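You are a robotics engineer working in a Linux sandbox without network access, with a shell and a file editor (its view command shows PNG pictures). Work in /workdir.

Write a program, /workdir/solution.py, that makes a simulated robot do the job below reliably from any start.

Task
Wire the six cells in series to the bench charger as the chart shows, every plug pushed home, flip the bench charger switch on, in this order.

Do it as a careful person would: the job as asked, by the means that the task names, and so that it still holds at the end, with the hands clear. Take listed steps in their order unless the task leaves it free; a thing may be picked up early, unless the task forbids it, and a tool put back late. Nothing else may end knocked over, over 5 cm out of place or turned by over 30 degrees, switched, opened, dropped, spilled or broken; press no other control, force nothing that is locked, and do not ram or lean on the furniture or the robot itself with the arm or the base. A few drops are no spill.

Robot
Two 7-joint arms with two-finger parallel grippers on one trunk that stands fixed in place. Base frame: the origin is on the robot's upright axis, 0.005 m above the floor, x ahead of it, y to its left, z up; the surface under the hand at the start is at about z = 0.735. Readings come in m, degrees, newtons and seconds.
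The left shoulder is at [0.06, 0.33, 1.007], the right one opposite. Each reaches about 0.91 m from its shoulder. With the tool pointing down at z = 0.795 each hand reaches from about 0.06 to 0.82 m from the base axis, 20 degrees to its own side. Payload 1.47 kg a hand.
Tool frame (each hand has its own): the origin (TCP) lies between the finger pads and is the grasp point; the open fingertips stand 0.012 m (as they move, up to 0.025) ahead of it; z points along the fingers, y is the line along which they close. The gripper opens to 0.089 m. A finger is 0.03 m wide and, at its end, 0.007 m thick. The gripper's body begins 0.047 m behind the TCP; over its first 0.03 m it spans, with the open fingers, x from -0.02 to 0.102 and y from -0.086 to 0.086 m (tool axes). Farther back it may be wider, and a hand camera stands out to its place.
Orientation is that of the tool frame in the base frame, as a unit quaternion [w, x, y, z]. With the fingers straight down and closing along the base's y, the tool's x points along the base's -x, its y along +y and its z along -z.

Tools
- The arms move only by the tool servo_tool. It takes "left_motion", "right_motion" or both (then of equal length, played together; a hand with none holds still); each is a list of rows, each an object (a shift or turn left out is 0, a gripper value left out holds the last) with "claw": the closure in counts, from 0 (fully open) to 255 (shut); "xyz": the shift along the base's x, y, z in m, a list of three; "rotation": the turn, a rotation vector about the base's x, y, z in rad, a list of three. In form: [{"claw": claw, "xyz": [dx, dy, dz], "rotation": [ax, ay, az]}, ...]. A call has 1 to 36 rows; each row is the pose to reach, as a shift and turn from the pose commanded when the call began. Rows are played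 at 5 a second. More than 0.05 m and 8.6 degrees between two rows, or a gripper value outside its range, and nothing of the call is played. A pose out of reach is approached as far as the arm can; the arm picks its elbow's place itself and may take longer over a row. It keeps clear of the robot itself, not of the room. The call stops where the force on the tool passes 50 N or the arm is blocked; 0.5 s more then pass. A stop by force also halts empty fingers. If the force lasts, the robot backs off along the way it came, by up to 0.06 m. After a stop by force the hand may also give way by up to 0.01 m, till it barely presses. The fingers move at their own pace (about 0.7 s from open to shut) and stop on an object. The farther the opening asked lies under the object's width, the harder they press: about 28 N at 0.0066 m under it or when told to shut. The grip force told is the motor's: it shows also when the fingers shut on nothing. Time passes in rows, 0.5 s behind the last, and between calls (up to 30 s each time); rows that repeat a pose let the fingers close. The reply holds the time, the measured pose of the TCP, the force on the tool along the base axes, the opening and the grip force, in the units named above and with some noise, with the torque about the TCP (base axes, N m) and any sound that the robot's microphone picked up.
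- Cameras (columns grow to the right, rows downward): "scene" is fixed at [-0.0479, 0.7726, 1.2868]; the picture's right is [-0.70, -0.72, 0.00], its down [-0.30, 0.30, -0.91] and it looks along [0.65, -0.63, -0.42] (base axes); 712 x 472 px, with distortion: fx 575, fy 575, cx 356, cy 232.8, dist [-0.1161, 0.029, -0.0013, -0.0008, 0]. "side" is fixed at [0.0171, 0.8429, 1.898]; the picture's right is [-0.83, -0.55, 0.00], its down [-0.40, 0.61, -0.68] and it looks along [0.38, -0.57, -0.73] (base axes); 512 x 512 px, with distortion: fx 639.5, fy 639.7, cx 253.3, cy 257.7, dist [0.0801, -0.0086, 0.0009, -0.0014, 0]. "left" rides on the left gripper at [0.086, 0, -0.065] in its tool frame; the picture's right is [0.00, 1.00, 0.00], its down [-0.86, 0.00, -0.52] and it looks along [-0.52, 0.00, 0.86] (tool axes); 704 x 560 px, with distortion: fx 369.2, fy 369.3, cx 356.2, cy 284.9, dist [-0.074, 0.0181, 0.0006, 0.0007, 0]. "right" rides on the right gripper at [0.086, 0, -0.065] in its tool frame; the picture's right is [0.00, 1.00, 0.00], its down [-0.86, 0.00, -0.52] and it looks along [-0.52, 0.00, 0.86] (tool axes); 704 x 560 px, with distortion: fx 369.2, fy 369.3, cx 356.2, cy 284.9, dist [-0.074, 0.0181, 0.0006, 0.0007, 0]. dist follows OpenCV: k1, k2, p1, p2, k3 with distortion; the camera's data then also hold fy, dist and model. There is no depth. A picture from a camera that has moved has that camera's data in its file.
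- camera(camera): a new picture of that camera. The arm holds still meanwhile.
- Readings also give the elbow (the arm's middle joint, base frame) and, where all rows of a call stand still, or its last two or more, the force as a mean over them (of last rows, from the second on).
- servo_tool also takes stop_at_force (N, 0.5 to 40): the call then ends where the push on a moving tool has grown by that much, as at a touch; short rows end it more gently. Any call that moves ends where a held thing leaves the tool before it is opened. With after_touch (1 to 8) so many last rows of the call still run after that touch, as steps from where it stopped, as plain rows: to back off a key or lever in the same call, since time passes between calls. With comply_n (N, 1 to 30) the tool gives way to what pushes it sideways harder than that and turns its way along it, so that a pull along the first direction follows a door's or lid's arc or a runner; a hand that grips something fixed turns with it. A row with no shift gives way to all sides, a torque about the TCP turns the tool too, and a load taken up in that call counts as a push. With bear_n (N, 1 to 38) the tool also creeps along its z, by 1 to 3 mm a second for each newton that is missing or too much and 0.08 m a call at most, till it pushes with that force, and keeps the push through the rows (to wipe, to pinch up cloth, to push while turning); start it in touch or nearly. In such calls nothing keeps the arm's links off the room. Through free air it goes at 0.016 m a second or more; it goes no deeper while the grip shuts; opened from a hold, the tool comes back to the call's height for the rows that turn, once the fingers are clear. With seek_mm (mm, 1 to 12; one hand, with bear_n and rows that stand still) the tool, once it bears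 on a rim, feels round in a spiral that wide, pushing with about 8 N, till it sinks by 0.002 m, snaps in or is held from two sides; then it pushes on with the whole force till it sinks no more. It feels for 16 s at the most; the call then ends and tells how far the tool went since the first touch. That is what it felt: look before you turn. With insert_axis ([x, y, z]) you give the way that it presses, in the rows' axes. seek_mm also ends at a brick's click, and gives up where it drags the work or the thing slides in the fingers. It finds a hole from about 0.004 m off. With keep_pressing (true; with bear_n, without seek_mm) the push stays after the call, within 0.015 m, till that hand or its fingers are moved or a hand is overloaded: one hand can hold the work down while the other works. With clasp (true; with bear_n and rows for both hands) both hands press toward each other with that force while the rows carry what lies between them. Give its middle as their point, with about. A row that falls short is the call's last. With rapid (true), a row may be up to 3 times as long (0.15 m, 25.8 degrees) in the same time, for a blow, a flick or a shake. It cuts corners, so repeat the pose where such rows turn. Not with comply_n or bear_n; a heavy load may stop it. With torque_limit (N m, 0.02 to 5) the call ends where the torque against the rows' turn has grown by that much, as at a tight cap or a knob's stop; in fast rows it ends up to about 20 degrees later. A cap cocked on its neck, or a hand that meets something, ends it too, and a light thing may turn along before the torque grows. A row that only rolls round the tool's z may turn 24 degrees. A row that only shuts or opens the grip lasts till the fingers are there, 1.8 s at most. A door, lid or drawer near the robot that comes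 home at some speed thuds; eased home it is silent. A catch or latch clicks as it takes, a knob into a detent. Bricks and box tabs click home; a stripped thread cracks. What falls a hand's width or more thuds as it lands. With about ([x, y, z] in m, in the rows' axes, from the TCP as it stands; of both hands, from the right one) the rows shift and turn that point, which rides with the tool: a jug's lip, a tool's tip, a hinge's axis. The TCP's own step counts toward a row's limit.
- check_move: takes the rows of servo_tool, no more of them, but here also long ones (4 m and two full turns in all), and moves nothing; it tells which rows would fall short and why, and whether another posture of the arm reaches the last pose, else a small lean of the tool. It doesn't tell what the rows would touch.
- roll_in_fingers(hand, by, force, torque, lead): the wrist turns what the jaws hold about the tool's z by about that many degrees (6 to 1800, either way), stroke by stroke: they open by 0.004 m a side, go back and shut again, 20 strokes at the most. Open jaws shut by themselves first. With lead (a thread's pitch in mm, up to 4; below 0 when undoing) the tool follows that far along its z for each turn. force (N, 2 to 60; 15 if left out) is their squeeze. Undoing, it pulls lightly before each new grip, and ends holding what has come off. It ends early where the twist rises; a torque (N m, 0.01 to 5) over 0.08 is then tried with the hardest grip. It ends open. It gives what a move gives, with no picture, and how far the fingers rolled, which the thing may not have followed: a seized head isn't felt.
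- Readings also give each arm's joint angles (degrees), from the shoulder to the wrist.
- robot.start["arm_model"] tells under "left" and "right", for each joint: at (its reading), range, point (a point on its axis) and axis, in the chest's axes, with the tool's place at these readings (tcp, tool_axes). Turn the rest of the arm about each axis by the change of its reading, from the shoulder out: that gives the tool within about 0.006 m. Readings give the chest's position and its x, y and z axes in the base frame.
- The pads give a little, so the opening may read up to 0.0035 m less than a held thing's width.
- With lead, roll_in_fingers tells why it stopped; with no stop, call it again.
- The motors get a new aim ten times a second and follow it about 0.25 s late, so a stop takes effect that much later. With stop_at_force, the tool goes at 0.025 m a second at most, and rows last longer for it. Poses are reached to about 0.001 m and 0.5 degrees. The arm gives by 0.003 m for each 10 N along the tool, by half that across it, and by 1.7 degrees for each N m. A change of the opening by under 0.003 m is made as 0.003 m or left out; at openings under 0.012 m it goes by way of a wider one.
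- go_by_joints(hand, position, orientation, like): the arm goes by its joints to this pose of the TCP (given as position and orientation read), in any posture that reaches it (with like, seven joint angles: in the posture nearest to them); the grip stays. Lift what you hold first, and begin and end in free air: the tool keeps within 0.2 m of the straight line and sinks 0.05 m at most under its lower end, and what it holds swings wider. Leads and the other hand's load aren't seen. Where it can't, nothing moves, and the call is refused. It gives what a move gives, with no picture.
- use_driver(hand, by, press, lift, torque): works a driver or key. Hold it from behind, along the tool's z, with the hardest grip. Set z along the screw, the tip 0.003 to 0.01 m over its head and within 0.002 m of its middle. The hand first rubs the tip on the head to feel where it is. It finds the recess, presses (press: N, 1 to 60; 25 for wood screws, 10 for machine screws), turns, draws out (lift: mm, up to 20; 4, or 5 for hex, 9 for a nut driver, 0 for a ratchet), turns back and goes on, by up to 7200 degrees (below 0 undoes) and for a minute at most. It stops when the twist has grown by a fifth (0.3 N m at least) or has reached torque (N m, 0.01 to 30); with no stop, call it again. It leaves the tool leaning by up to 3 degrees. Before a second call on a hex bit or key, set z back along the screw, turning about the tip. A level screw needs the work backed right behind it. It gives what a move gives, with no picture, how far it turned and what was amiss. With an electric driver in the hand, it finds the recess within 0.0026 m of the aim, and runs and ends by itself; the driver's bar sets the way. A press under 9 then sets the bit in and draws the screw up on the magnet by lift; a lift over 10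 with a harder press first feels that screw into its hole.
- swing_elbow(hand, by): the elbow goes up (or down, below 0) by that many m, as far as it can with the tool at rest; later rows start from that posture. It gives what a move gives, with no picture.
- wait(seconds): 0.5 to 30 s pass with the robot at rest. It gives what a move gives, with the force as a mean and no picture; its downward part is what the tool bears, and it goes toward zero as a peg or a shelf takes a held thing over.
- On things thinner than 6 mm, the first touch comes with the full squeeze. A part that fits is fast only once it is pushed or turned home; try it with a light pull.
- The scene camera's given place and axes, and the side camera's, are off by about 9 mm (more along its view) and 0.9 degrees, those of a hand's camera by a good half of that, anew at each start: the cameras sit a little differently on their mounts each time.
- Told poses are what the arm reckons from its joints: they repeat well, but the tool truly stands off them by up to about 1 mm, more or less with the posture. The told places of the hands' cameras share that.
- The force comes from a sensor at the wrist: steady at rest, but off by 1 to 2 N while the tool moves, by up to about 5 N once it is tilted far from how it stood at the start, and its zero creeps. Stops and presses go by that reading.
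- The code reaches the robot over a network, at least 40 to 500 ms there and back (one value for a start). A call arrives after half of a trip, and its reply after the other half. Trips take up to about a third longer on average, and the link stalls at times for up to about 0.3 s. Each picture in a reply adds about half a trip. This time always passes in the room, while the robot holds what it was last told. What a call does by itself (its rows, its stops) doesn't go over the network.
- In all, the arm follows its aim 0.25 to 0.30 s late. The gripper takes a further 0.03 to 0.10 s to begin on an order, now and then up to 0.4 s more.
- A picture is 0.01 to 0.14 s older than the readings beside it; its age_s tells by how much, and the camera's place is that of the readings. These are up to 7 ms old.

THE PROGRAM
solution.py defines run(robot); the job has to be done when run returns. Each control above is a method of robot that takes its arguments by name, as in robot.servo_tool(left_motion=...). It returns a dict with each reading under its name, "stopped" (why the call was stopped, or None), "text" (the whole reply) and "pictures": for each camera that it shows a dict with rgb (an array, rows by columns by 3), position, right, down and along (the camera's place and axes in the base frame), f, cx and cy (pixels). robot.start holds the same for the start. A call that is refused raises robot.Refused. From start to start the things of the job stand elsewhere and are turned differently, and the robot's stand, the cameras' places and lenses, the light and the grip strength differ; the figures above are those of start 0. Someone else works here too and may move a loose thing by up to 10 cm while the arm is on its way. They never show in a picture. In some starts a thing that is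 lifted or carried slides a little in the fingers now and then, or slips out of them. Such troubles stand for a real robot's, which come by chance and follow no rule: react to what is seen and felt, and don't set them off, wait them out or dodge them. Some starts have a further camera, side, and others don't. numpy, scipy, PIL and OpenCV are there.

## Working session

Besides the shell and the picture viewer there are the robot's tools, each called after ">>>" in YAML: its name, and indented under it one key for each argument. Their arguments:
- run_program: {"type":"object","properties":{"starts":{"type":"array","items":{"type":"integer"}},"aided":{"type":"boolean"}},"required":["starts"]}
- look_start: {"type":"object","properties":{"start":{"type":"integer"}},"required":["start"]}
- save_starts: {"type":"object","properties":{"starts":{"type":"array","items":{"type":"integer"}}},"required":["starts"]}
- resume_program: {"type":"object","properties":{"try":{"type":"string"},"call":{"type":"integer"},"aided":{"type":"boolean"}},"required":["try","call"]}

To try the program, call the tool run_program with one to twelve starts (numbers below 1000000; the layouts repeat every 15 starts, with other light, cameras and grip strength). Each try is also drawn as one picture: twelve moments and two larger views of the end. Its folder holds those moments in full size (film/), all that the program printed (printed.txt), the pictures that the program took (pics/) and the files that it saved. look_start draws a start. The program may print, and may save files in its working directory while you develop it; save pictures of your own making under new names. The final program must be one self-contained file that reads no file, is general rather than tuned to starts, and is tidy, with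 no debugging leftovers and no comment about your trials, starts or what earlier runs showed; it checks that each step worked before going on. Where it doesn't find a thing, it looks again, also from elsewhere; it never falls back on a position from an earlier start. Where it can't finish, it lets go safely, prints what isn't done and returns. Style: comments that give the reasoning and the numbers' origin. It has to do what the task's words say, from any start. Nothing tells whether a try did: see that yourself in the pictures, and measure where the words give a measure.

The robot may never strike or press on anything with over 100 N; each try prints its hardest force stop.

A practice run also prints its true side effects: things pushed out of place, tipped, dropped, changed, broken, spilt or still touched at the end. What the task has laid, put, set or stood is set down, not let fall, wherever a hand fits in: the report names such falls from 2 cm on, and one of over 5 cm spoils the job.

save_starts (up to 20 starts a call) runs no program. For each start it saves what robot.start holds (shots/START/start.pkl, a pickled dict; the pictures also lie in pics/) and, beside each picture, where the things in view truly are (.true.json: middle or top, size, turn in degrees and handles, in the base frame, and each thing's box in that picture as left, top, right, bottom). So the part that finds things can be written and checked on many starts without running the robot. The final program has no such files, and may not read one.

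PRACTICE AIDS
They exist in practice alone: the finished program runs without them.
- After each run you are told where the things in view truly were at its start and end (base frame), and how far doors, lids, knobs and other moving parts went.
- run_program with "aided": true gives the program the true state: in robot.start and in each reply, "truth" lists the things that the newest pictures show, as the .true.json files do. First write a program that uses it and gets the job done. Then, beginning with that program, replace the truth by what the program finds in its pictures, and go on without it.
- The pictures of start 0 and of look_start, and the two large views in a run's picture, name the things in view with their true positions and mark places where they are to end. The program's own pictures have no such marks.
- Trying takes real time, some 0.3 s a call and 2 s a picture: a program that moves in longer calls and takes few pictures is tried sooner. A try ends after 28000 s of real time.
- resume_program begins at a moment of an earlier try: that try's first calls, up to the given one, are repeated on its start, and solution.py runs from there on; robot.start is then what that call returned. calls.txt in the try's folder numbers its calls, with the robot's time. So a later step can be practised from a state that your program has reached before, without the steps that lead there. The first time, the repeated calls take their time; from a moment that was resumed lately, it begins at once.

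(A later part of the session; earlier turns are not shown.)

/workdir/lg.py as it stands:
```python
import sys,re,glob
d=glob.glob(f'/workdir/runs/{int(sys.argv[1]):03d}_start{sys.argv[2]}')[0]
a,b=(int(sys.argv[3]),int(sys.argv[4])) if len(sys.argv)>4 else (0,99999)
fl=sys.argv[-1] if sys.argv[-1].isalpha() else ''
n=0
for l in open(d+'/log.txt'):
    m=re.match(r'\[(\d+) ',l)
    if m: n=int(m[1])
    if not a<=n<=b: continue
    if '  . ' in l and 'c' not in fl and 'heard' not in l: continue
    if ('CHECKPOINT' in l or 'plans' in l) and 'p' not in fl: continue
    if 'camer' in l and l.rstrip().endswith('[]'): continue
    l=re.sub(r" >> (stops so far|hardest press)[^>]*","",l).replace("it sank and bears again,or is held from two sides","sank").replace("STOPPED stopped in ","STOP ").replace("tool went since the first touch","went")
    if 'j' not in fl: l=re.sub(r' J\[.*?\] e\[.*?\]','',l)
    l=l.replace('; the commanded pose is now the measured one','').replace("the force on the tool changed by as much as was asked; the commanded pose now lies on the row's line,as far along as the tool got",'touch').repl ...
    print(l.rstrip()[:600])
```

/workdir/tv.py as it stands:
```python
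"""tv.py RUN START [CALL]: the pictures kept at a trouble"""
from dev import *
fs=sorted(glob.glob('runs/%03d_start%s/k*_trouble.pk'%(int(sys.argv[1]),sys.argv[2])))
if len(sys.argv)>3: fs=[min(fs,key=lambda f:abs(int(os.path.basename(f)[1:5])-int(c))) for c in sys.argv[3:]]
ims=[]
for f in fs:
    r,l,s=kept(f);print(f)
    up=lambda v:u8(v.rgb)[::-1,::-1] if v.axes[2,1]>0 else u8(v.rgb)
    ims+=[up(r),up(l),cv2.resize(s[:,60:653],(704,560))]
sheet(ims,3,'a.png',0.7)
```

>>> run_program:
  starts: [101,102,104,105,108,111,112,113]

```text
start 101: the program ran to its end; ended at 1044 s after 622 calls; force stops 0; side effects: none; picture: runs/020_start101/film.png
truly, at the start (base frame, m): blue lead middle [0.506, 0.258, 0.753]; blue plug middle [0.421, 0.257, 0.756], turned -75.0 degrees; blue plug middle [0.432, 0.216, 0.756], turned -75.0 degrees; blue lead middle [0.646, 0.341, 0.753]; blue plug middle [0.564, 0.36, 0.756], turned -88.0 degrees; blue plug middle [0.565, 0.318, 0.756], turned -88.0 degrees; blue lead middle [0.526, 0.373, 0.753]; blue plug middle [0.464, 0.401, 0.756], turned -123.0 degrees; blue plug middle [0.442, 0.366, 0.756], turned -123.0 degrees; blue lead middle [0.812, 0.224, 0.753]; blue plug middle [0.733, 0.255, 0.756], turned -97.0 degrees; blue plug middle [0.728, 0.213, 0.756], turned -97.0 degrees; blue lead middle [0.862, 0.367, 0.753]; blue plug middle [0.779, 0.352, 0.756], turned -65.0 degrees; blue plug middle [0.797, 0.314, 0.756], turned -65.0 degrees; red lead middle [0.524, -0.245, 0.752]
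truly, at the end (base frame, m): blue lead middle [0.717, 0.075, 0.899]; blue plug middle [0.684, 0.104, 0.857], turned 132.0 degrees; blue plug middle [0.68, 0.056, 0.857], turned -32.0 degrees; blue lead middle [0.578, 0.002, 0.938]; blue plug middle [0.583, -0.027, 0.857], turned 55.0 degrees; blue plug middle [0.587, 0.021, 0.857], turned 86.0 degrees; blue lead middle [0.699, -0.03, 0.896]; blue plug middle [0.673, -0.034, 0.857], turned 97.0 degrees; blue plug middle [0.677, 0.014, 0.857], turned -68.0 degrees; blue lead middle [0.627, 0.083, 0.897]; blue plug middle [0.595, 0.113, 0.857], turned 127.0 degrees; blue plug middle [0.591, 0.063, 0.857], turned -25.0 degrees; blue lead middle [0.645, 0.121, 0.902]; blue plug middle [0.688, 0.146, 0.857], turned 87.0 degrees; blue plug middle [0.597, 0.154, 0.857], turned -14.0 degrees; red lead middle [0.722, -0.134, 0.885]
all plugs are home and the charger is on
calls 622 sim 1044.2 real 2053

start 102: the program ran to its end; ended at 1164 s after 638 calls; force stops 0; side effects: none; picture: runs/020_start102/film.png
truly, at the start (base frame, m): blue lead middle [0.683, 0.258, 0.741]; blue plug middle [0.604, 0.239, 0.744], turned -57.0 degrees; blue plug middle [0.627, 0.204, 0.744], turned -57.0 degrees; blue lead middle [0.671, 0.323, 0.741]; blue plug middle [0.591, 0.351, 0.744], turned -95.0 degrees; blue plug middle [0.588, 0.309, 0.744], turned -95.0 degrees; blue lead middle [0.674, 0.424, 0.741]; blue plug middle [0.59, 0.434, 0.744], turned -83.0 degrees; blue plug middle [0.595, 0.393, 0.744], turned -83.0 degrees; blue lead middle [0.81, 0.245, 0.741]; blue plug middle [0.731, 0.274, 0.744], turned -96.0 degrees; blue plug middle [0.726, 0.232, 0.744], turned -96.0 degrees; blue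 lead middle [0.854, 0.38, 0.741]; blue plug middle [0.77, 0.365, 0.744], turned -66.0 degrees; blue plug middle [0.787, 0.327, 0.744], turned -66.0 degrees; red lead middle [0.652, -0.296, 0.741]
truly, at the end (base frame, m): blue lead middle [0.642, 0.069, 0.898]; blue plug middle [0.603, 0.098, 0.847], turned 144.0 degrees; blue plug middle [0.609, 0.05, 0.845], turned -40.0 degrees; blue lead middle [0.694, 0.088, 0.927]; blue plug middle [0.698, 0.06, 0.845], turned 54.0 degrees; blue plug middle [0.693, 0.108, 0.845], turned 87.0 degrees; blue lead middle [0.704, -0.003, 0.927]; blue plug middle [0.708, -0.029, 0.845], turned 48.0 degrees; blue plug middle [0.703, 0.019, 0.845], turned 86.0 degrees; blue lead middle [0.652, 0.115, 0.891]; blue plug middle [0.688, 0.15, 0.847], turned 109.0 degrees; blue plug middle [0.599, 0.14, 0.845], turned -19.0 degrees; blue lead middle [0.65, -0.016, 0.883]; blue plug middle [0.613, 0.009, 0.845], turned 119.0 degrees; blue plug middle [0.619, -0.039, 0.845], turned -28.0 degrees; red lead middle [0.774, -0.108, 0.867]
all plugs are home and the charger is on
calls 638 sim 1164.4 real 2177

start 104: the program ran to its end; ended at 1129 s after 684 calls; force stops 0; side effects: none; picture: runs/020_start104/film.png
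truly, at the start (base frame, m): blue lead middle [0.48, 0.134, 0.745]; blue plug middle [0.423, 0.127, 0.746], turned -96.0 degrees; blue plug middle [0.418, 0.085, 0.746], turned -95.0 degrees; blue lead middle [0.518, 0.322, 0.743]; blue plug middle [0.436, 0.3, 0.746], turned -60.0 degrees; blue plug middle [0.458, 0.263, 0.746], turned -60.0 degrees; blue lead middle [0.662, 0.367, 0.743]; blue plug middle [0.581, 0.39, 0.746], turned -91.0 degrees; blue plug middle [0.58, 0.348, 0.746], turned -91.0 degrees; blue lead middle [0.83, 0.197, 0.743]; blue plug middle [0.771, 0.257, 0.746], turned -121.0 degrees; blue plug middle [0.749, 0.221, 0.747], turned -121.0 degrees; blue lead middle [0.757, 0.254, 0.743]; blue plug middle [0.675, 0.275, 0.746], turned -90.0 degrees; blue plug middle [0.675, 0.233, 0.746], turned -90.0 degrees; red lead middle [0.639, -0.31, 0.743]
truly, at the end (base frame, m): blue lead middle [0.678, 0.059, 0.895]; blue plug middle [0.645, 0.086, 0.847], turned 172.0 degrees; blue plug middle [0.644, 0.038, 0.847], turned 53.0 degrees; blue lead middle [0.679, -0.033, 0.889]; blue plug middle [0.644, -0.004, 0.847], turned 131.0 degrees; blue plug middle [0.644, -0.052, 0.848], turned -35.0 degrees; blue lead middle [0.547, -0.023, 0.928]; blue plug middle [0.554, -0.052, 0.847], turned 56.0 degrees; blue plug middle [0.554, -0.004, 0.847], turned 82.0 degrees; blue lead middle [0.596, 0.15, 0.92]; blue plug middle [0.555, 0.128, 0.847], turned 65.0 degrees; blue plug middle [0.645, 0.128, 0.848], turned 65.0 degrees; blue lead middle [0.587, 0.06, 0.885]; blue plug middle [0.555, 0.086, 0.848], turned 119.0 degrees; blue plug middle [0.554, 0.038, 0.848], turned -17.0 degrees; red lead middle [0.7, -0.139, 0.87]
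all plugs are home and the charger is on
calls 684 sim 1128.6 real 2240

start 105: the program ran to its end; ended at 1516 s after 841 calls; force stops 0; side effects: none; picture: runs/020_start105/film.png
truly, at the start (base frame, m): blue lead middle [0.474, 0.168, 0.747]; blue plug middle [0.409, 0.222, 0.75], turned -115.0 degrees; blue plug middle [0.391, 0.184, 0.75], turned -115.0 degrees; blue lead middle [0.584, 0.35, 0.747]; blue plug middle [0.517, 0.402, 0.75], turned -113.0 degrees; blue plug middle [0.501, 0.363, 0.75], turned -113.0 degrees; blue lead middle [0.672, 0.424, 0.747]; blue plug middle [0.612, 0.484, 0.75], turned -120.0 degrees; blue plug middle [0.591, 0.447, 0.75], turned -120.0 degrees; blue lead middle [0.816, 0.338, 0.747]; blue plug middle [0.732, 0.326, 0.75], turned -67.0 degrees; blue plug middle [0.748, 0.288, 0.75], turned -67.0 degrees; blue lead middle [0.833, 0.4, 0.747]; blue plug middle [0.763, 0.444, 0.75], turned -109.0 degrees; blue plug middle [0.748, 0.405, 0.75], turned -105.0 degrees; red lead middle [0.566, -0.226, 0.747]
truly, at the end (base frame, m): blue lead middle [0.668, 0.055, 0.933]; blue plug middle [0.672, 0.027, 0.852], turned 56.0 degrees; blue plug middle [0.672, 0.076, 0.851], turned 89.0 degrees; blue lead middle [0.664, 0.145, 0.932]; blue plug middle [0.672, 0.118, 0.851], turned 59.0 degrees; blue plug middle [0.672, 0.166, 0.851], turned 88.0 degrees; blue lead middle [0.573, 0.056, 0.932]; blue plug middle [0.582, 0.027, 0.851], turned 57.0 degrees; blue plug middle [0.582, 0.076, 0.852], turned 89.0 degrees; blue lead middle [0.616, 0.139, 0.893]; blue plug middle [0.582, 0.166, 0.851], turned 133.0 degrees; blue plug middle [0.582, 0.117, 0.853], turned -23.0 degrees; blue lead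 middle [0.622, 0.229, 0.923]; blue plug middle [0.582, 0.207, 0.851], turned 48.0 degrees; blue plug middle [0.672, 0.208, 0.851], turned 86.0 degrees; red lead middle [0.727, -0.054, 0.87]
giving up: a move of the left hand fell short (out of reach)
giving up: a move of the left hand fell short (out of reach)
not done: the charger's switch
calls 841 sim 1516.2 real 2664

start 108: the program ran to its end; ended at 1149 s after 652 calls; force stops 0; side effects: none; picture: runs/020_start108/film.png
truly, at the start (base frame, m): blue lead middle [0.569, 0.198, 0.745]; blue plug middle [0.501, 0.241, 0.748], turned -117.0 degrees; blue plug middle [0.482, 0.204, 0.748], turned -117.0 degrees; blue lead middle [0.676, 0.322, 0.745]; blue plug middle [0.59, 0.329, 0.748], turned -75.0 degrees; blue plug middle [0.601, 0.289, 0.748], turned -75.0 degrees; blue lead middle [0.565, 0.423, 0.745]; blue plug middle [0.482, 0.407, 0.748], turned -65.0 degrees; blue plug middle [0.5, 0.369, 0.748], turned -65.0 degrees; blue lead middle [0.838, 0.19, 0.745]; blue plug middle [0.774, 0.245, 0.748], turned -116.0 degrees; blue plug middle [0.756, 0.207, 0.748], turned -116.0 degrees; blue lead middle [0.787, 0.322, 0.745]; blue plug middle [0.731, 0.385, 0.748], turned -124.0 degrees; blue plug middle [0.707, 0.351, 0.748], turned -124.0 degrees; red lead middle [0.532, -0.267, 0.744]
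truly, at the end (base frame, m): blue lead middle [0.599, -0.02, 0.929]; blue plug middle [0.589, -0.038, 0.849], turned 58.0 degrees; blue plug middle [0.593, 0.01, 0.849], turned 85.0 degrees; blue lead middle [0.721, 0.062, 0.89]; blue plug middle [0.689, 0.094, 0.85], turned 129.0 degrees; blue plug middle [0.685, 0.046, 0.849], turned -38.0 degrees; blue lead middle [0.717, -0.026, 0.893]; blue plug middle [0.683, 0.004, 0.849], turned 135.0 degrees; blue plug middle [0.68, -0.044, 0.849], turned -41.0 degrees; blue lead middle [0.643, 0.16, 0.921]; blue plug middle [0.602, 0.141, 0.849], turned 53.0 degrees; blue plug middle [0.691, 0.136, 0.849], turned 77.0 degrees; blue lead middle [0.586, 0.08, 0.93]; blue plug middle [0.596, 0.051, 0.849], turned 56.0 degrees; blue plug middle [0.599, 0.1, 0.85], turned 87.0 degrees; red lead middle [0.73, -0.139, 0.871]
all plugs are home and the charger is on
calls 652 sim 1148.4 real 2300

start 111: the program ran to its end; ended at 1338 s after 854 calls; force stops 0; side effects: none; picture: runs/020_start111/film.png
truly, at the start (base frame, m): blue lead middle [0.48, 0.267, 0.74]; blue plug middle [0.417, 0.322, 0.743], turned -117.0 degrees; blue plug middle [0.398, 0.285, 0.743], turned -117.0 degrees; blue lead middle [0.642, 0.363, 0.74]; blue plug middle [0.563, 0.393, 0.743], turned -96.0 degrees; blue plug middle [0.558, 0.352, 0.743], turned -96.0 degrees; blue lead middle [0.501, 0.43, 0.74]; blue plug middle [0.419, 0.453, 0.743], turned -92.0 degrees; blue plug middle [0.418, 0.412, 0.743], turned -92.0 degrees; blue lead middle [0.789, 0.346, 0.74]; blue plug middle [0.706, 0.365, 0.743], turned -88.0 degrees; blue plug middle [0.707, 0.323, 0.743], turned -89.0 degrees; blue lead middle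 [0.858, 0.426, 0.74]; blue plug middle [0.776, 0.447, 0.743], turned -90.0 degrees; blue plug middle [0.776, 0.405, 0.743], turned -90.0 degrees; red lead middle [0.564, -0.194, 0.74]
truly, at the end (base frame, m): blue lead middle [0.698, 0.085, 0.926]; blue plug middle [0.701, 0.058, 0.844], turned 56.0 degrees; blue plug middle [0.697, 0.106, 0.844], turned 86.0 degrees; blue lead middle [0.607, 0.077, 0.926]; blue plug middle [0.612, 0.05, 0.844], turned 60.0 degrees; blue plug middle [0.607, 0.098, 0.844], turned 85.0 degrees; blue lead middle [0.725, 0.172, 0.886]; blue plug middle [0.688, 0.196, 0.846], turned 129.0 degrees; blue plug middle [0.692, 0.148, 0.844], turned -25.0 degrees; blue lead middle [0.635, 0.164, 0.884]; blue plug middle [0.598, 0.187, 0.844], turned 130.0 degrees; blue plug middle [0.603, 0.139, 0.844], turned -22.0 degrees; blue lead middle [0.647, 0.204, 0.889]; blue plug middle [0.684, 0.237, 0.844], turned 98.0 degrees; blue plug middle [0.594, 0.229, 0.844], turned -14.0 degrees; red lead middle [0.768, -0.007, 0.865]
giving up: a move of the left hand fell short (out of reach)
giving up: a move of the left hand fell short (out of reach)
not done: the charger's switch
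calls 854 sim 1337.6 real 2488

start 112: the program ran to its end; ended at 1306 s after 836 calls; force stops 0; side effects: none; picture: runs/020_start112/film.png
truly, at the start (base frame, m): blue lead middle [0.548, 0.128, 0.763]; blue plug middle [0.492, 0.095, 0.74], turned -56.0 degrees; blue plug middle [0.515, 0.06, 0.74], turned -57.0 degrees; blue lead middle [0.525, 0.326, 0.739]; blue plug middle [0.445, 0.293, 0.74], turned -56.0 degrees; blue plug middle [0.475, 0.26, 0.741], turned -50.0 degrees; blue lead middle [0.525, 0.332, 0.74]; blue plug middle [0.469, 0.397, 0.74], turned -128.0 degrees; blue plug middle [0.45, 0.367, 0.741], turned -128.0 degrees; blue lead middle [0.798, 0.197, 0.737]; blue plug middle [0.714, 0.207, 0.74], turned -82.0 degrees; blue plug middle [0.719, 0.166, 0.74], turned -83.0 degrees; blue lead middle [0.852, 0.332, 0.737]; blue plug middle [0.768, 0.321, 0.74], turned -68.0 degrees; blue plug middle [0.783, 0.282, 0.74], turned -68.0 degrees; red lead middle [0.664, -0.344, 0.737]
truly, at the end (base frame, m): blue lead middle [0.566, -0.042, 0.884]; blue plug middle [0.592, -0.022, 0.842], turned 0.0 degrees; blue plug middle [0.59, -0.07, 0.841], turned 98.0 degrees; blue lead middle [0.719, 0.035, 0.883]; blue plug middle [0.685, 0.064, 0.841], turned 130.0 degrees; blue plug middle [0.683, 0.016, 0.841], turned -33.0 degrees; blue lead middle [0.669, -0.045, 0.922]; blue plug middle [0.68, -0.074, 0.843], turned 48.0 degrees; blue plug middle [0.682, -0.026, 0.841], turned 103.0 degrees; blue lead middle [0.645, 0.077, 0.892]; blue plug middle [0.687, 0.106, 0.842], turned 108.0 degrees; blue plug middle [0.597, 0.11, 0.841], turned -25.0 degrees; blue lead middle [0.628, 0.04, 0.881]; blue plug middle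 [0.595, 0.068, 0.842], turned 121.0 degrees; blue plug middle [0.593, 0.02, 0.842], turned -23.0 degrees; red lead middle [0.732, -0.159, 0.862]
giving up: a move of the left hand fell short (out of reach)
giving up: a move of the left hand fell short (out of reach)
not done: the charger's switch
calls 836 sim 1305.8 real 2416

start 113: the program ran to its end; ended at 1201 s after 746 calls; force stops 1, the hardest at 59 N; side effects: none; picture: runs/020_start113/film.png
truly, at the start (base frame, m): blue lead middle [0.573, 0.234, 0.753]; blue plug middle [0.496, 0.269, 0.756], turned -100.0 degrees; blue plug middle [0.489, 0.228, 0.756], turned -100.0 degrees; blue lead middle [0.695, 0.379, 0.753]; blue plug middle [0.611, 0.367, 0.756], turned -65.0 degrees; blue plug middle [0.629, 0.33, 0.756], turned -65.0 degrees; blue lead middle [0.555, 0.342, 0.753]; blue plug middle [0.479, 0.378, 0.756], turned -101.0 degrees; blue plug middle [0.471, 0.337, 0.756], turned -101.0 degrees; blue lead middle [0.794, 0.266, 0.753]; blue plug middle [0.717, 0.301, 0.756], turned -100.0 degrees; blue plug middle [0.71, 0.26, 0.756], turned -100.0 degrees; blue lead middle [0.825, 0.429, 0.753]; blue plug middle [0.743, 0.407, 0.756], turned -60.0 degrees; blue plug middle [0.764, 0.371, 0.756], turned -61.0 degrees; red lead middle [0.572, -0.154, 0.753]
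truly, at the end (base frame, m): blue lead middle [0.751, 0.11, 0.898]; blue plug middle [0.714, 0.135, 0.857], turned 131.0 degrees; blue plug middle [0.718, 0.087, 0.857], turned -31.0 degrees; blue lead middle [0.668, 0.01, 0.895]; blue plug middle [0.632, 0.038, 0.858], turned 114.0 degrees; blue plug middle [0.636, -0.01, 0.857], turned -35.0 degrees; blue lead middle [0.759, 0.019, 0.899]; blue plug middle [0.722, 0.045, 0.857], turned 133.0 degrees; blue plug middle [0.726, -0.003, 0.857], turned -41.0 degrees; blue lead middle [0.661, 0.102, 0.898]; blue plug middle [0.624, 0.127, 0.857], turned 131.0 degrees; blue plug middle [0.629, 0.079, 0.857], turned -28.0 degrees; blue lead middle [0.674, 0.144, 0.902]; blue plug middle [0.71, 0.177, 0.858], turned 102.0 degrees; blue plug middle [0.621, 0.169, 0.857], turned -13.0 degrees; red lead middle [0.693, -0.111, 0.884]
all plugs are home and the charger is on
calls 746 sim 1201.2 real 2508
```

```bash
cd /workdir && python sm.py 20 102; python sm.py 20 t | cut -c1-130 | awk '{k=$0; sub(/\[[0-9]+\]/,"",k); if(k==p){n++} else {if(n)print "      x"n+1; n=0; print}; p=k}' | grep -v "NOTE sought 0.01[34]"
```

```text
== runs/020_start102
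[37] pick(0.53,-0.31 s0.95) [54]lean3@9 s1.00 b0/1.0 [77]lean19@-63 s0.89 b2/0.9 R38 s0.97 L38 s0.90 ag(0.6,-0.2 s0.97) [87]c+(0.6) in8 5 12 15 15*>18(0.8,-0.1) ag(-0.1,-0.1 s0.97) [100]1+(0.9) in6
   !![104] TROUBLE the plug did not snap into 1+
    ag(0.2,0.2 s0.93) [113]1+(0.6) in6 6 11 15 18 21 19*>19(-0.3,0.1)
[130] pick(0.58,0.39 s0.92) [145]lean9@-111 s1.00 b0/1.0 [162]lean11@-43 s1.00 b0/1.0 R38 s1.00 L43 s0.97 ag(0.7,-0.7 s0.96) [172]1-(0.4) in1
   !![177] NOTE sought 0.01238363040396695
    1 8 14 17 20 20*>19(0.6,-0.1) ag(0.6,-0.4 s0.90) [188]2+(0.8) in7
   !![192] TROUBLE the plug did not snap into 2+
    ag(0.3,-0.2 s1.00) [201]2+(0.6) in7 5 12 16 15*>18(-0.0,-0.2)
[218] pick(0.57,0.31 s0.92) [233]lean8@-113 s0.98 b1/1.0 [250]lean10@-48 s0.96 b0/1.0 R39 s0.93 L42 s0.97 ag(0.6,-0.3 s0.93) [260]2-(0.5) in10 3 8 9 11*>18(1.2,-0.0) ag(0.3,-0.4 s0.97) [272]3+(0.4) in9 3 8 10 12*>19(-0.7,0.0)
[287] pick(0.73,-0.41 s0.94) [304]lean3@2 s1.00 b0/1.0 [321]lean10@-59 s0.94 b1/1.0 R39 s1.00 L39 s0.96 ag(0.5,-0.3 s0.88) [331]c-(0.5) in1
   !![334] NOTE sought 0.012703019574296093
    0 8 15 13*>19(0.3,-0.7) ag(-0.8,0.5 s1.00) [343]6-(0.6) in8 4 9 13 11*>18(0.0,0.2)
[360] pick(0.76,0.36 s0.96) [375]lean9@-18 s0.96 b0/1.0 [392]lean12@-19 s0.96 b0/1.0 R40 s1.00 L42 s0.84 ag(0.2,-0.5 s0.97) [402]6+(0.6) in10 2 9 8*>18(0.9,-0.2) ag(0.5,-0.2 s1.00) [414]5-(0.4) in7
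   !![420] TROUBLE the plug did not snap into 5-
    ag(0.4,-0.1 s1.00) [429]5-(0.1) in7 6 13 16 16*>18(0.0,0.5)
[444] pick(0.59,0.23 s0.92) [461]lean0@-94 s1.00 b1/1.0 [478]lean14@0 s1.00 b0/0.9 R38 s0.87 L39 s0.93 ag(0.1,0.0 s0.77) [488]5+(0.1) in9 3 10 10*>18(0.2,-0.5) ag(0.1,-0.4 s0.89) [500]4-(0.4) in7
   !![505] TROUBLE the plug did not snap into 4-
    ag(0.2,-0.3 s0.78) [514]4-(0.1) in7 6 12 12*>17(-0.6,0.1)
[528] pick(0.72,0.27 s0.92) [543]lean9@-25 s0.98 b0/1.0 [560]lean18@1 s1.00 b1/1.0 R40 s1.00 L40 s0.89 ag(0.3,-0.5 s0.96) [570]4+(0.6) in1
   !![574] NOTE sought 0.012493699047705253
    -0 7 12 16 15*>19(1.0,-0.2) ag(0.8,-0.4 s0.00) [584]3-(0.2) in10 3 9 9*>17(-0.1,-0.6)
   !![615] TROUBLE the switch did not click, and the lamp stayed dark
   
== runs/020_start101
   !![100] TROUBLE the plug did not snap into 1+
   !![114] NOTE sought 0.01121309598015685
   !![172] NOTE sought 0.011790494745080315
   !![185] NOTE sought 0.011497302797872089
   !![258] TROUBLE the plug did not snap into 3+
   !![271] NOTE sought 0.011239069961330284
   !![340] NOTE sought 0.011552444534942197
   !![412] NOTE sought 0.012302712935031601
   !![425] TROUBLE the plug did not snap into 5-
   !![439] NOTE sought 0.011388757946033001
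   !![500] NOTE sought 0.012460066838731687
   !![574] NOTE sought 0.011998787544415301
   !![588] TROUBLE the plug did not snap into 3-
   !![600] NOTE sought 0.0069053780123649044
   
== runs/020_start102
   !![104] TROUBLE the plug did not snap into 1+
   !![177] NOTE sought 0.01238363040396695
   !![192] TROUBLE the plug did not snap into 2+
   !![334] NOTE sought 0.012703019574296093
   !![420] TROUBLE the plug did not snap into 5-
   !![505] TROUBLE the plug did not snap into 4-
   !![574] NOTE sought 0.012493699047705253
   !![615] TROUBLE the switch did not click, and the lamp stayed dark
   
== runs/020_start104
   !![163] NOTE sought 0.011884314195404477
   !![177] TROUBLE the plug did not snap into 2+
   !![270] TROUBLE the plug did not snap into 2-
   !![380] TROUBLE the plug did not snap into 6-
   !![456] TROUBLE the plug did not snap into 6+
   !![472] NOTE sought 0.006895001681069046
   !![631] NOTE afresh 0.009312376073201567
   !![661] TROUBLE the switch did not click, and the lamp stayed dark
   
== runs/020_start105
   !![103] TROUBLE the plug did not snap into 1+
   !![247] NOTE sought 0.01247641037349323
   !![261] TROUBLE the plug did not snap into 3+
   !![341] TROUBLE the plug did not snap into charger-
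   !![444] NOTE afresh 0.008755938851321088
   !![504] NOTE sought 0.012953997503429293
   !![578] TROUBLE the plug did not snap into 4+
      x2
   !![650] TROUBLE the switch did not click, and the lamp stayed dark
      x6
   !![811] TROUBLE a move of the left hand fell short (out of reach)
      x3
   
== runs/020_start108
   !![91] TROUBLE the plug did not snap into charger+
   !![118] NOTE sought 0.012617417085054261
   !![180] TROUBLE the plug did not snap into 1-
   !![205] NOTE sought 0.012520143677483664
   !![267] TROUBLE the plug did not snap into 2-
   !![363] TROUBLE the plug did not snap into charger-
   !![449] TROUBLE the plug did not snap into 6+
   !![546] TROUBLE the plug did not snap into 4-
   
== runs/020_start111
   !![104] TROUBLE the plug did not snap into charger+
   !![201] NOTE sought 0.006698862675405315
   !![203] TROUBLE the plug did not snap into 2+
   !![215] NOTE sought 0.011995864381643462
   !![277] TROUBLE the plug did not snap into 2-
   !![436] TROUBLE the plug did not snap into 6+
   !![521] TROUBLE the plug did not snap into 5+
   !![607] TROUBLE the plug did not snap into 4+
   !![660] TROUBLE the switch did not click, and the lamp stayed dark
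      x6
   !![824] TROUBLE a move of the left hand fell short (out of reach)
      x3
   
== runs/020_start112
   !![91] NOTE sought 0.012871015593186264
   !![176] TROUBLE the plug did not snap into 2+
   !![250] NOTE sought 0.012140685059174428
   !![265] NOTE sought 0.012532756697251846
   !![350] TROUBLE the plug did not snap into 6-
   !![425] TROUBLE the plug did not snap into 6+
   !![580] TROUBLE the plug did not snap into 4+
   !![639] TROUBLE the switch did not click, and the lamp stayed dark
      x6
   !![806] TROUBLE a move of the left hand fell short (out of reach)
      x3
   
== runs/020_start113
   !![132] TROUBLE the plug did not snap into 1+
   !![216] TROUBLE the plug did not snap into 2+
   !![287] TROUBLE the plug did not snap into 2-
   !![301] NOTE sought 0.011671425655780499
   !![392] NOTE afresh 0.0145
   ![402] STOPPED stopped in row 3 (right hand): the force on the tool passed its limit at 59 N (the readings are from after the s
   !![404] TROUBLE the plug did not snap into charger-
   !![415] TROUBLE the socket charger- was not seen
   !![434] NOTE afresh 0.00911143981100726
   !![578] NOTE sought 0.010202850608103553
   !![649] NOTE sought 0.00859271106322057
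   !![689] TROUBLE the switch did not click, and the lamp stayed dark
      x2
   
```

```bash
cd /workdir && python lg.py 20 113 378 446 | cut -c1-170; python lg.py 20 113 400 404 c | cut -c1-200; python lg.py 20 105 630 650 c | cut -c1-170;  python lg.py 20 102 514 523 c | cut -c1-170
```

```text
[379 619] entered 0.010050746660429488 [-0.2 -0.9  3.2]
[379 619] push 0.010050746660429488 [-0.4 -0.7  1.3] False
[380 621] push 0.013632858827221761 [-3.4 -1.7  7.8] False
[381 622] push 0.015026706416262914 [-5.3 -2.5 11.8] False
[382 623] push 0.015566061476824378 [-4.5 -2.2 15.1] False
[383 624] push 0.01599482775360639 [-4.5 -2.9 18.8] False
[384 626] push 0.016144219199095033 [-3.9 -2.9 22.4] False
[385 627] push 0.01639233855992528 [-4.2 -2.4 25.6] False
[386 628] push 0.01679321123271238 [-3.5 -2.7 29.8] False
[387 629] push 0.017814900891669483 [-0.7 -2.  31.7] False
[388 630] push 0.024449430462885724 [-2.1 -2.1 29. ] False
[392 636] NOTE afresh 0.0145
[392 636] push 0.014519188106918324 [ 0.1 -0.6 -1.3] False
[393 637] push 0.014499685019368158 [-1.8 -1.3  3.2] False
[394 639] push 0.01455403891412188 [-4.1 -1.   8.5] False
[395 640] push 0.01453444852169794 [-5.4 -1.3 12.5] False
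[396 641] push 0.014863345855411048 [-5.2 -2.  16.2] False
[397 642] push 0.015084954183894772 [-4.6 -2.4 20.7] False
[398 644] push 0.01524036440196852 [-5.  -2.7 24.3] False
[399 645] push 0.015465553570480628 [-4.1 -2.1 27.4] False
[400 646] push 0.01588640897559568 [-4.  -3.  31.1] False
[401 647] push 0.01780649045576055 [-2.7 -2.3 33. ] False
[402 649] push 0.022910360611729463 [-1.   0.1  1.3] False
[404 656] TROUBLE the plug did not snap into charger-
[411 660] held right Plug([ 0.0094 -0.0001  0.0265], [-0.656  0.005 -0.755], 0.88) slant 41.0 tip [ 0.0212 -0.0002  0.0401]
[411 660] held left Plug([0.0136 0.     0.0328], [-0.63   0.    -0.776], 0.97) slant 39.1 tip [0.0249 0.     0.0468]
[415 667] again right Plug([ 0.0091 -0.      0.027 ], [-0.685 -0.001 -0.729], 0.96) tip moved [0.0002 0.0002 0.0001]
[415 667] TROUBLE the socket charger- was not seen
[422 674] held right Plug([ 0.0091 -0.0001  0.0269], [-0.657  0.005 -0.754], 0.92) slant 41.1 tip [ 0.021  -0.0002  0.0404]
[422 674] held left Plug([0.0135 0.     0.0328], [-0.623 -0.    -0.782], 1.00) slant 38.5 tip [0.0247 0.     0.0469]
[426 680] again right Plug([ 0.0092 -0.0001  0.0269], [-0.684  0.003 -0.729], 1.00) tip moved [ 0.0005  0.     -0.0004]
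[426 680] socket moved charger- [0.0002 0.0002 0.    ]
[430 690] entered 0.009112357956737038 [-0.4 -0.9  3.5]
[434 695] NOTE afresh 0.00911143981100726
[434 695] push 0.00968223058562212 [ 0.1 -0.2  0. ] False
[435 696] push 0.012962643703555266 [-2.7 -1.2  6.2] False
[436 697] push 0.014936632172086184 [-4.8 -2.4 10.5] False
[437 698]   . servo  5s | R [0.6619,-0.1279,0.8799] F[-1.8,-1.5,10.4] op 0.0121/28 >> heard: snap
[437 698] push 0.018597775490558965 [-2.  -1.4  9.5] True
[438 700] pushed [-0.0003 -0.      0.0186]
[443 706] again left Plug([ 0.0138 -0.0001  0.0327], [-0.623  0.006 -0.782], 0.97) tip moved [ 0.0003 -0.0003 -0.0001]
[443 706] socket moved 6- [-0.0003  0.0001  0.    ]
[445 711] entered 0.00905459792007246 [-2.7  2.5  3.8]
[445 711] push 0.00905459792007246 [-0.9  0.7  3.3] False
[446 712] push 0.013836613078930915 [-3.4  2.   8.4] False
[400 646]   . servo  7s | R [0.6616,-0.1286,0.8822] F[-3.8,-3.2,33.0] op 0.0115/28
[400 646] push 0.01588640897559568 [-4.  -3.  31.1] False
[401 647]   . servo  6s | R [0.6615,-0.1286,0.8802] F[-2.5,-2.5,34.9] op 0.0121/28
[401 647] push 0.01780649045576055 [-2.7 -2.3 33. ] False
[402 649]   . servo  7s | R [0.661,-0.1287,0.8752] F[-0.8,-0.1,3.2] op 0.0115/28 STOP row 3 (right hand): the force on the tool passed its limit at 59 N (the readings are from after the stop)
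[402 649] push 0.022910360611729463 [-1.   0.1  1.3] False
[403 653]   . servo {'stop_at_force': 8} 22s | R [0.6621,-0.1289,0.9073] F[0.3,-0.3,0.1] op 0.0115/28
[404 656]   . servo  9s | R [0.6619,-0.129,0.9178] F[0.2,-0.2,0.3] op 0.0115/28
[404 656] TROUBLE the plug did not snap into charger-
[630 1196]   . servo  1s | R [0.5373,-0.1957,1.0323] F[1.1,-0.5,-1.1] op 0.0000/22
[631 1196] rocker 556 (array([-0.034, -0.263,  0.002]), array([-0.006, -0.244,  0.002]))
[632 1199]   . servo  2s | R [0.6176,-0.1568,0.9315] F[1.1,-0.8,-1.1] op 0.0000/23
[633 1201]   . servo  2s | R [0.6174,-0.1569,0.8817] F[1.2,-0.4,-0.9] op 0.0000/23
[634 1203]   . servo  2s | R [0.6189,-0.1567,0.8818] F[1.3,-0.4,-1.0] op 0.0000/23
[635 1205]   . servo  2s | R [0.6183,-0.1564,0.8808] F[1.2,-0.5,-1.3] op 0.0000/23
[636 1206]   . servo {'stop_at_force': 5} 1s | R [0.6181,-0.1564,0.8744] F[1.1,-0.6,-1.0] op 0.0000/23
[637 1208]   . servo {'stop_at_force': 5} 2s | R [0.6176,-0.1569,0.8722] F[0.6,-0.7,-0.4] op 0.0000/23 STOP row 4 (right hand): touch
[638 1210]   . servo {'stop_at_force': 5} 2s | R [0.6175,-0.1569,0.8721] F[0.6,-0.8,-0.3] op 0.0000/23 STOP row 4 (right hand): touch
[639 1212]   . servo {'stop_at_force': 5} 2s | R [0.6175,-0.1569,0.8721] F[0.9,-0.7,-0.2] op 0.0000/22 STOP row 4 (right hand): touch
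[640 1213]   . servo {'stop_at_force': 5} 2s | R [0.6174,-0.157,0.8721] F[0.8,-0.6,-0.4] op 0.0000/23 STOP row 4 (right hand): touch
[641 1215]   . servo {'stop_at_force': 5} 2s | R [0.6176,-0.1568,0.8721] F[0.5,-0.6,-0.5] op 0.0000/23 STOP row 4 (right hand): touch
[642 1216]   . servo {'stop_at_force': 5} 2s | R [0.6175,-0.1568,0.8721] F[0.5,-0.8,-0.4] op 0.0000/23 STOP row 4 (right hand): touch
[643 1218]   . servo {'stop_at_force': 5} 2s | R [0.6175,-0.1568,0.8721] F[0.6,-0.7,-0.3] op 0.0000/22 STOP row 4 (right hand): touch
[644 1220]   . servo {'stop_at_force': 5} 2s | R [0.6174,-0.1568,0.8721] F[0.3,-0.8,-0.6] op 0.0000/22 STOP row 4 (right hand): touch
[645 1221]   . servo {'stop_at_force': 5} 2s | R [0.6174,-0.1569,0.8721] F[0.6,-0.5,-0.2] op 0.0000/23 STOP row 4 (right hand): touch
[646 1223]   . servo {'stop_at_force': 5} 2s | R [0.6173,-0.1569,0.8721] F[0.5,-0.7,-0.5] op 0.0000/23 STOP row 4 (right hand): touch
[647 1225]   . servo {'stop_at_force': 5} 2s | R [0.6176,-0.1567,0.8722] F[0.4,-0.6,-0.3] op 0.0000/22 STOP row 4 (right hand): touch
[647 1225] switch False [ 0.4 -0.6 -0.3] [-0.0004  0.      0.0008]
[648 1226]   . servo  2s | R [0.6173,-0.1567,0.9324] F[1.1,-0.4,-1.1] op 0.0000/22
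[649 1229]   . servo  2s | R [0.538,-0.196,1.0327] F[0.9,-0.6,-1.1] op 0.0000/23
[650 1229] lamp 12.428879 14.119217
[650 1229] TROUBLE the switch did not click, and the lamp stayed dark
[514 940] again left Plug([0.0125 0.     0.0336], [-0.647 -0.003 -0.763], 0.78) tip moved [ 0.0002 -0.0004 -0.0003]
[514 940] socket moved 4- [0.0001 0.     0.    ]
[515 943]   . servo  5s | L [0.5972,0.1082,0.8902] F[0.0,1.4,1.3] op 0.0120/28
[516 946]   . servo {'stop_at_force': 9} 6s | L [0.5975,0.1081,0.8794] F[-2.8,1.9,7.3] op 0.0120/28
[516 946] entered 0.007408207912526388 [-2.8  1.9  7.3]
[516 946] push 0.007408207912526388 [-2.8  0.5  6. ] False
[517 948]   . servo  3s | L [0.5969,0.1083,0.8732] F[-3.7,2.4,12.8] op 0.0120/28
[517 948] push 0.013559290353445497 [-3.7  1.  11.5] False
[518 949]   . servo  3s | L [0.5974,0.1082,0.8695] F[-3.2,2.0,13.4] op 0.0120/28 >> heard: snap
[518 949] push 0.017216092115313497 [-3.2  0.6 12.1] True
[519 950]   . servo  3s | L [0.5976,0.108,0.8696] F[0.4,0.9,1.8] op 0.0120/28
[519 950] pushed [-0.0006  0.0001  0.0172]
[520 952]   . servo  2s | L [0.5976,0.108,0.8695] F[0.0,1.3,1.4] op 0.0207/0
[521 954]   . servo  2s | L [0.5327,0.2592,0.9446] F[-0.7,1.2,0.9] op 0.0207/0
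[522 956]   . servo  1s | R [0.5003,-0.2001,1.0386] F[-0.2,-0.2,-0.3] op 0.0395/0
[523 958]   . servo  2s | L [0.5,0.2592,1.0387] F[-1.0,1.2,0.6] op 0.0207/0
```

```bash
cd /workdir && python tv.py 20 113 407 418
```

```text
runs/020_start113/k0407_trouble.pk
runs/020_start113/k0418_trouble.pk
```

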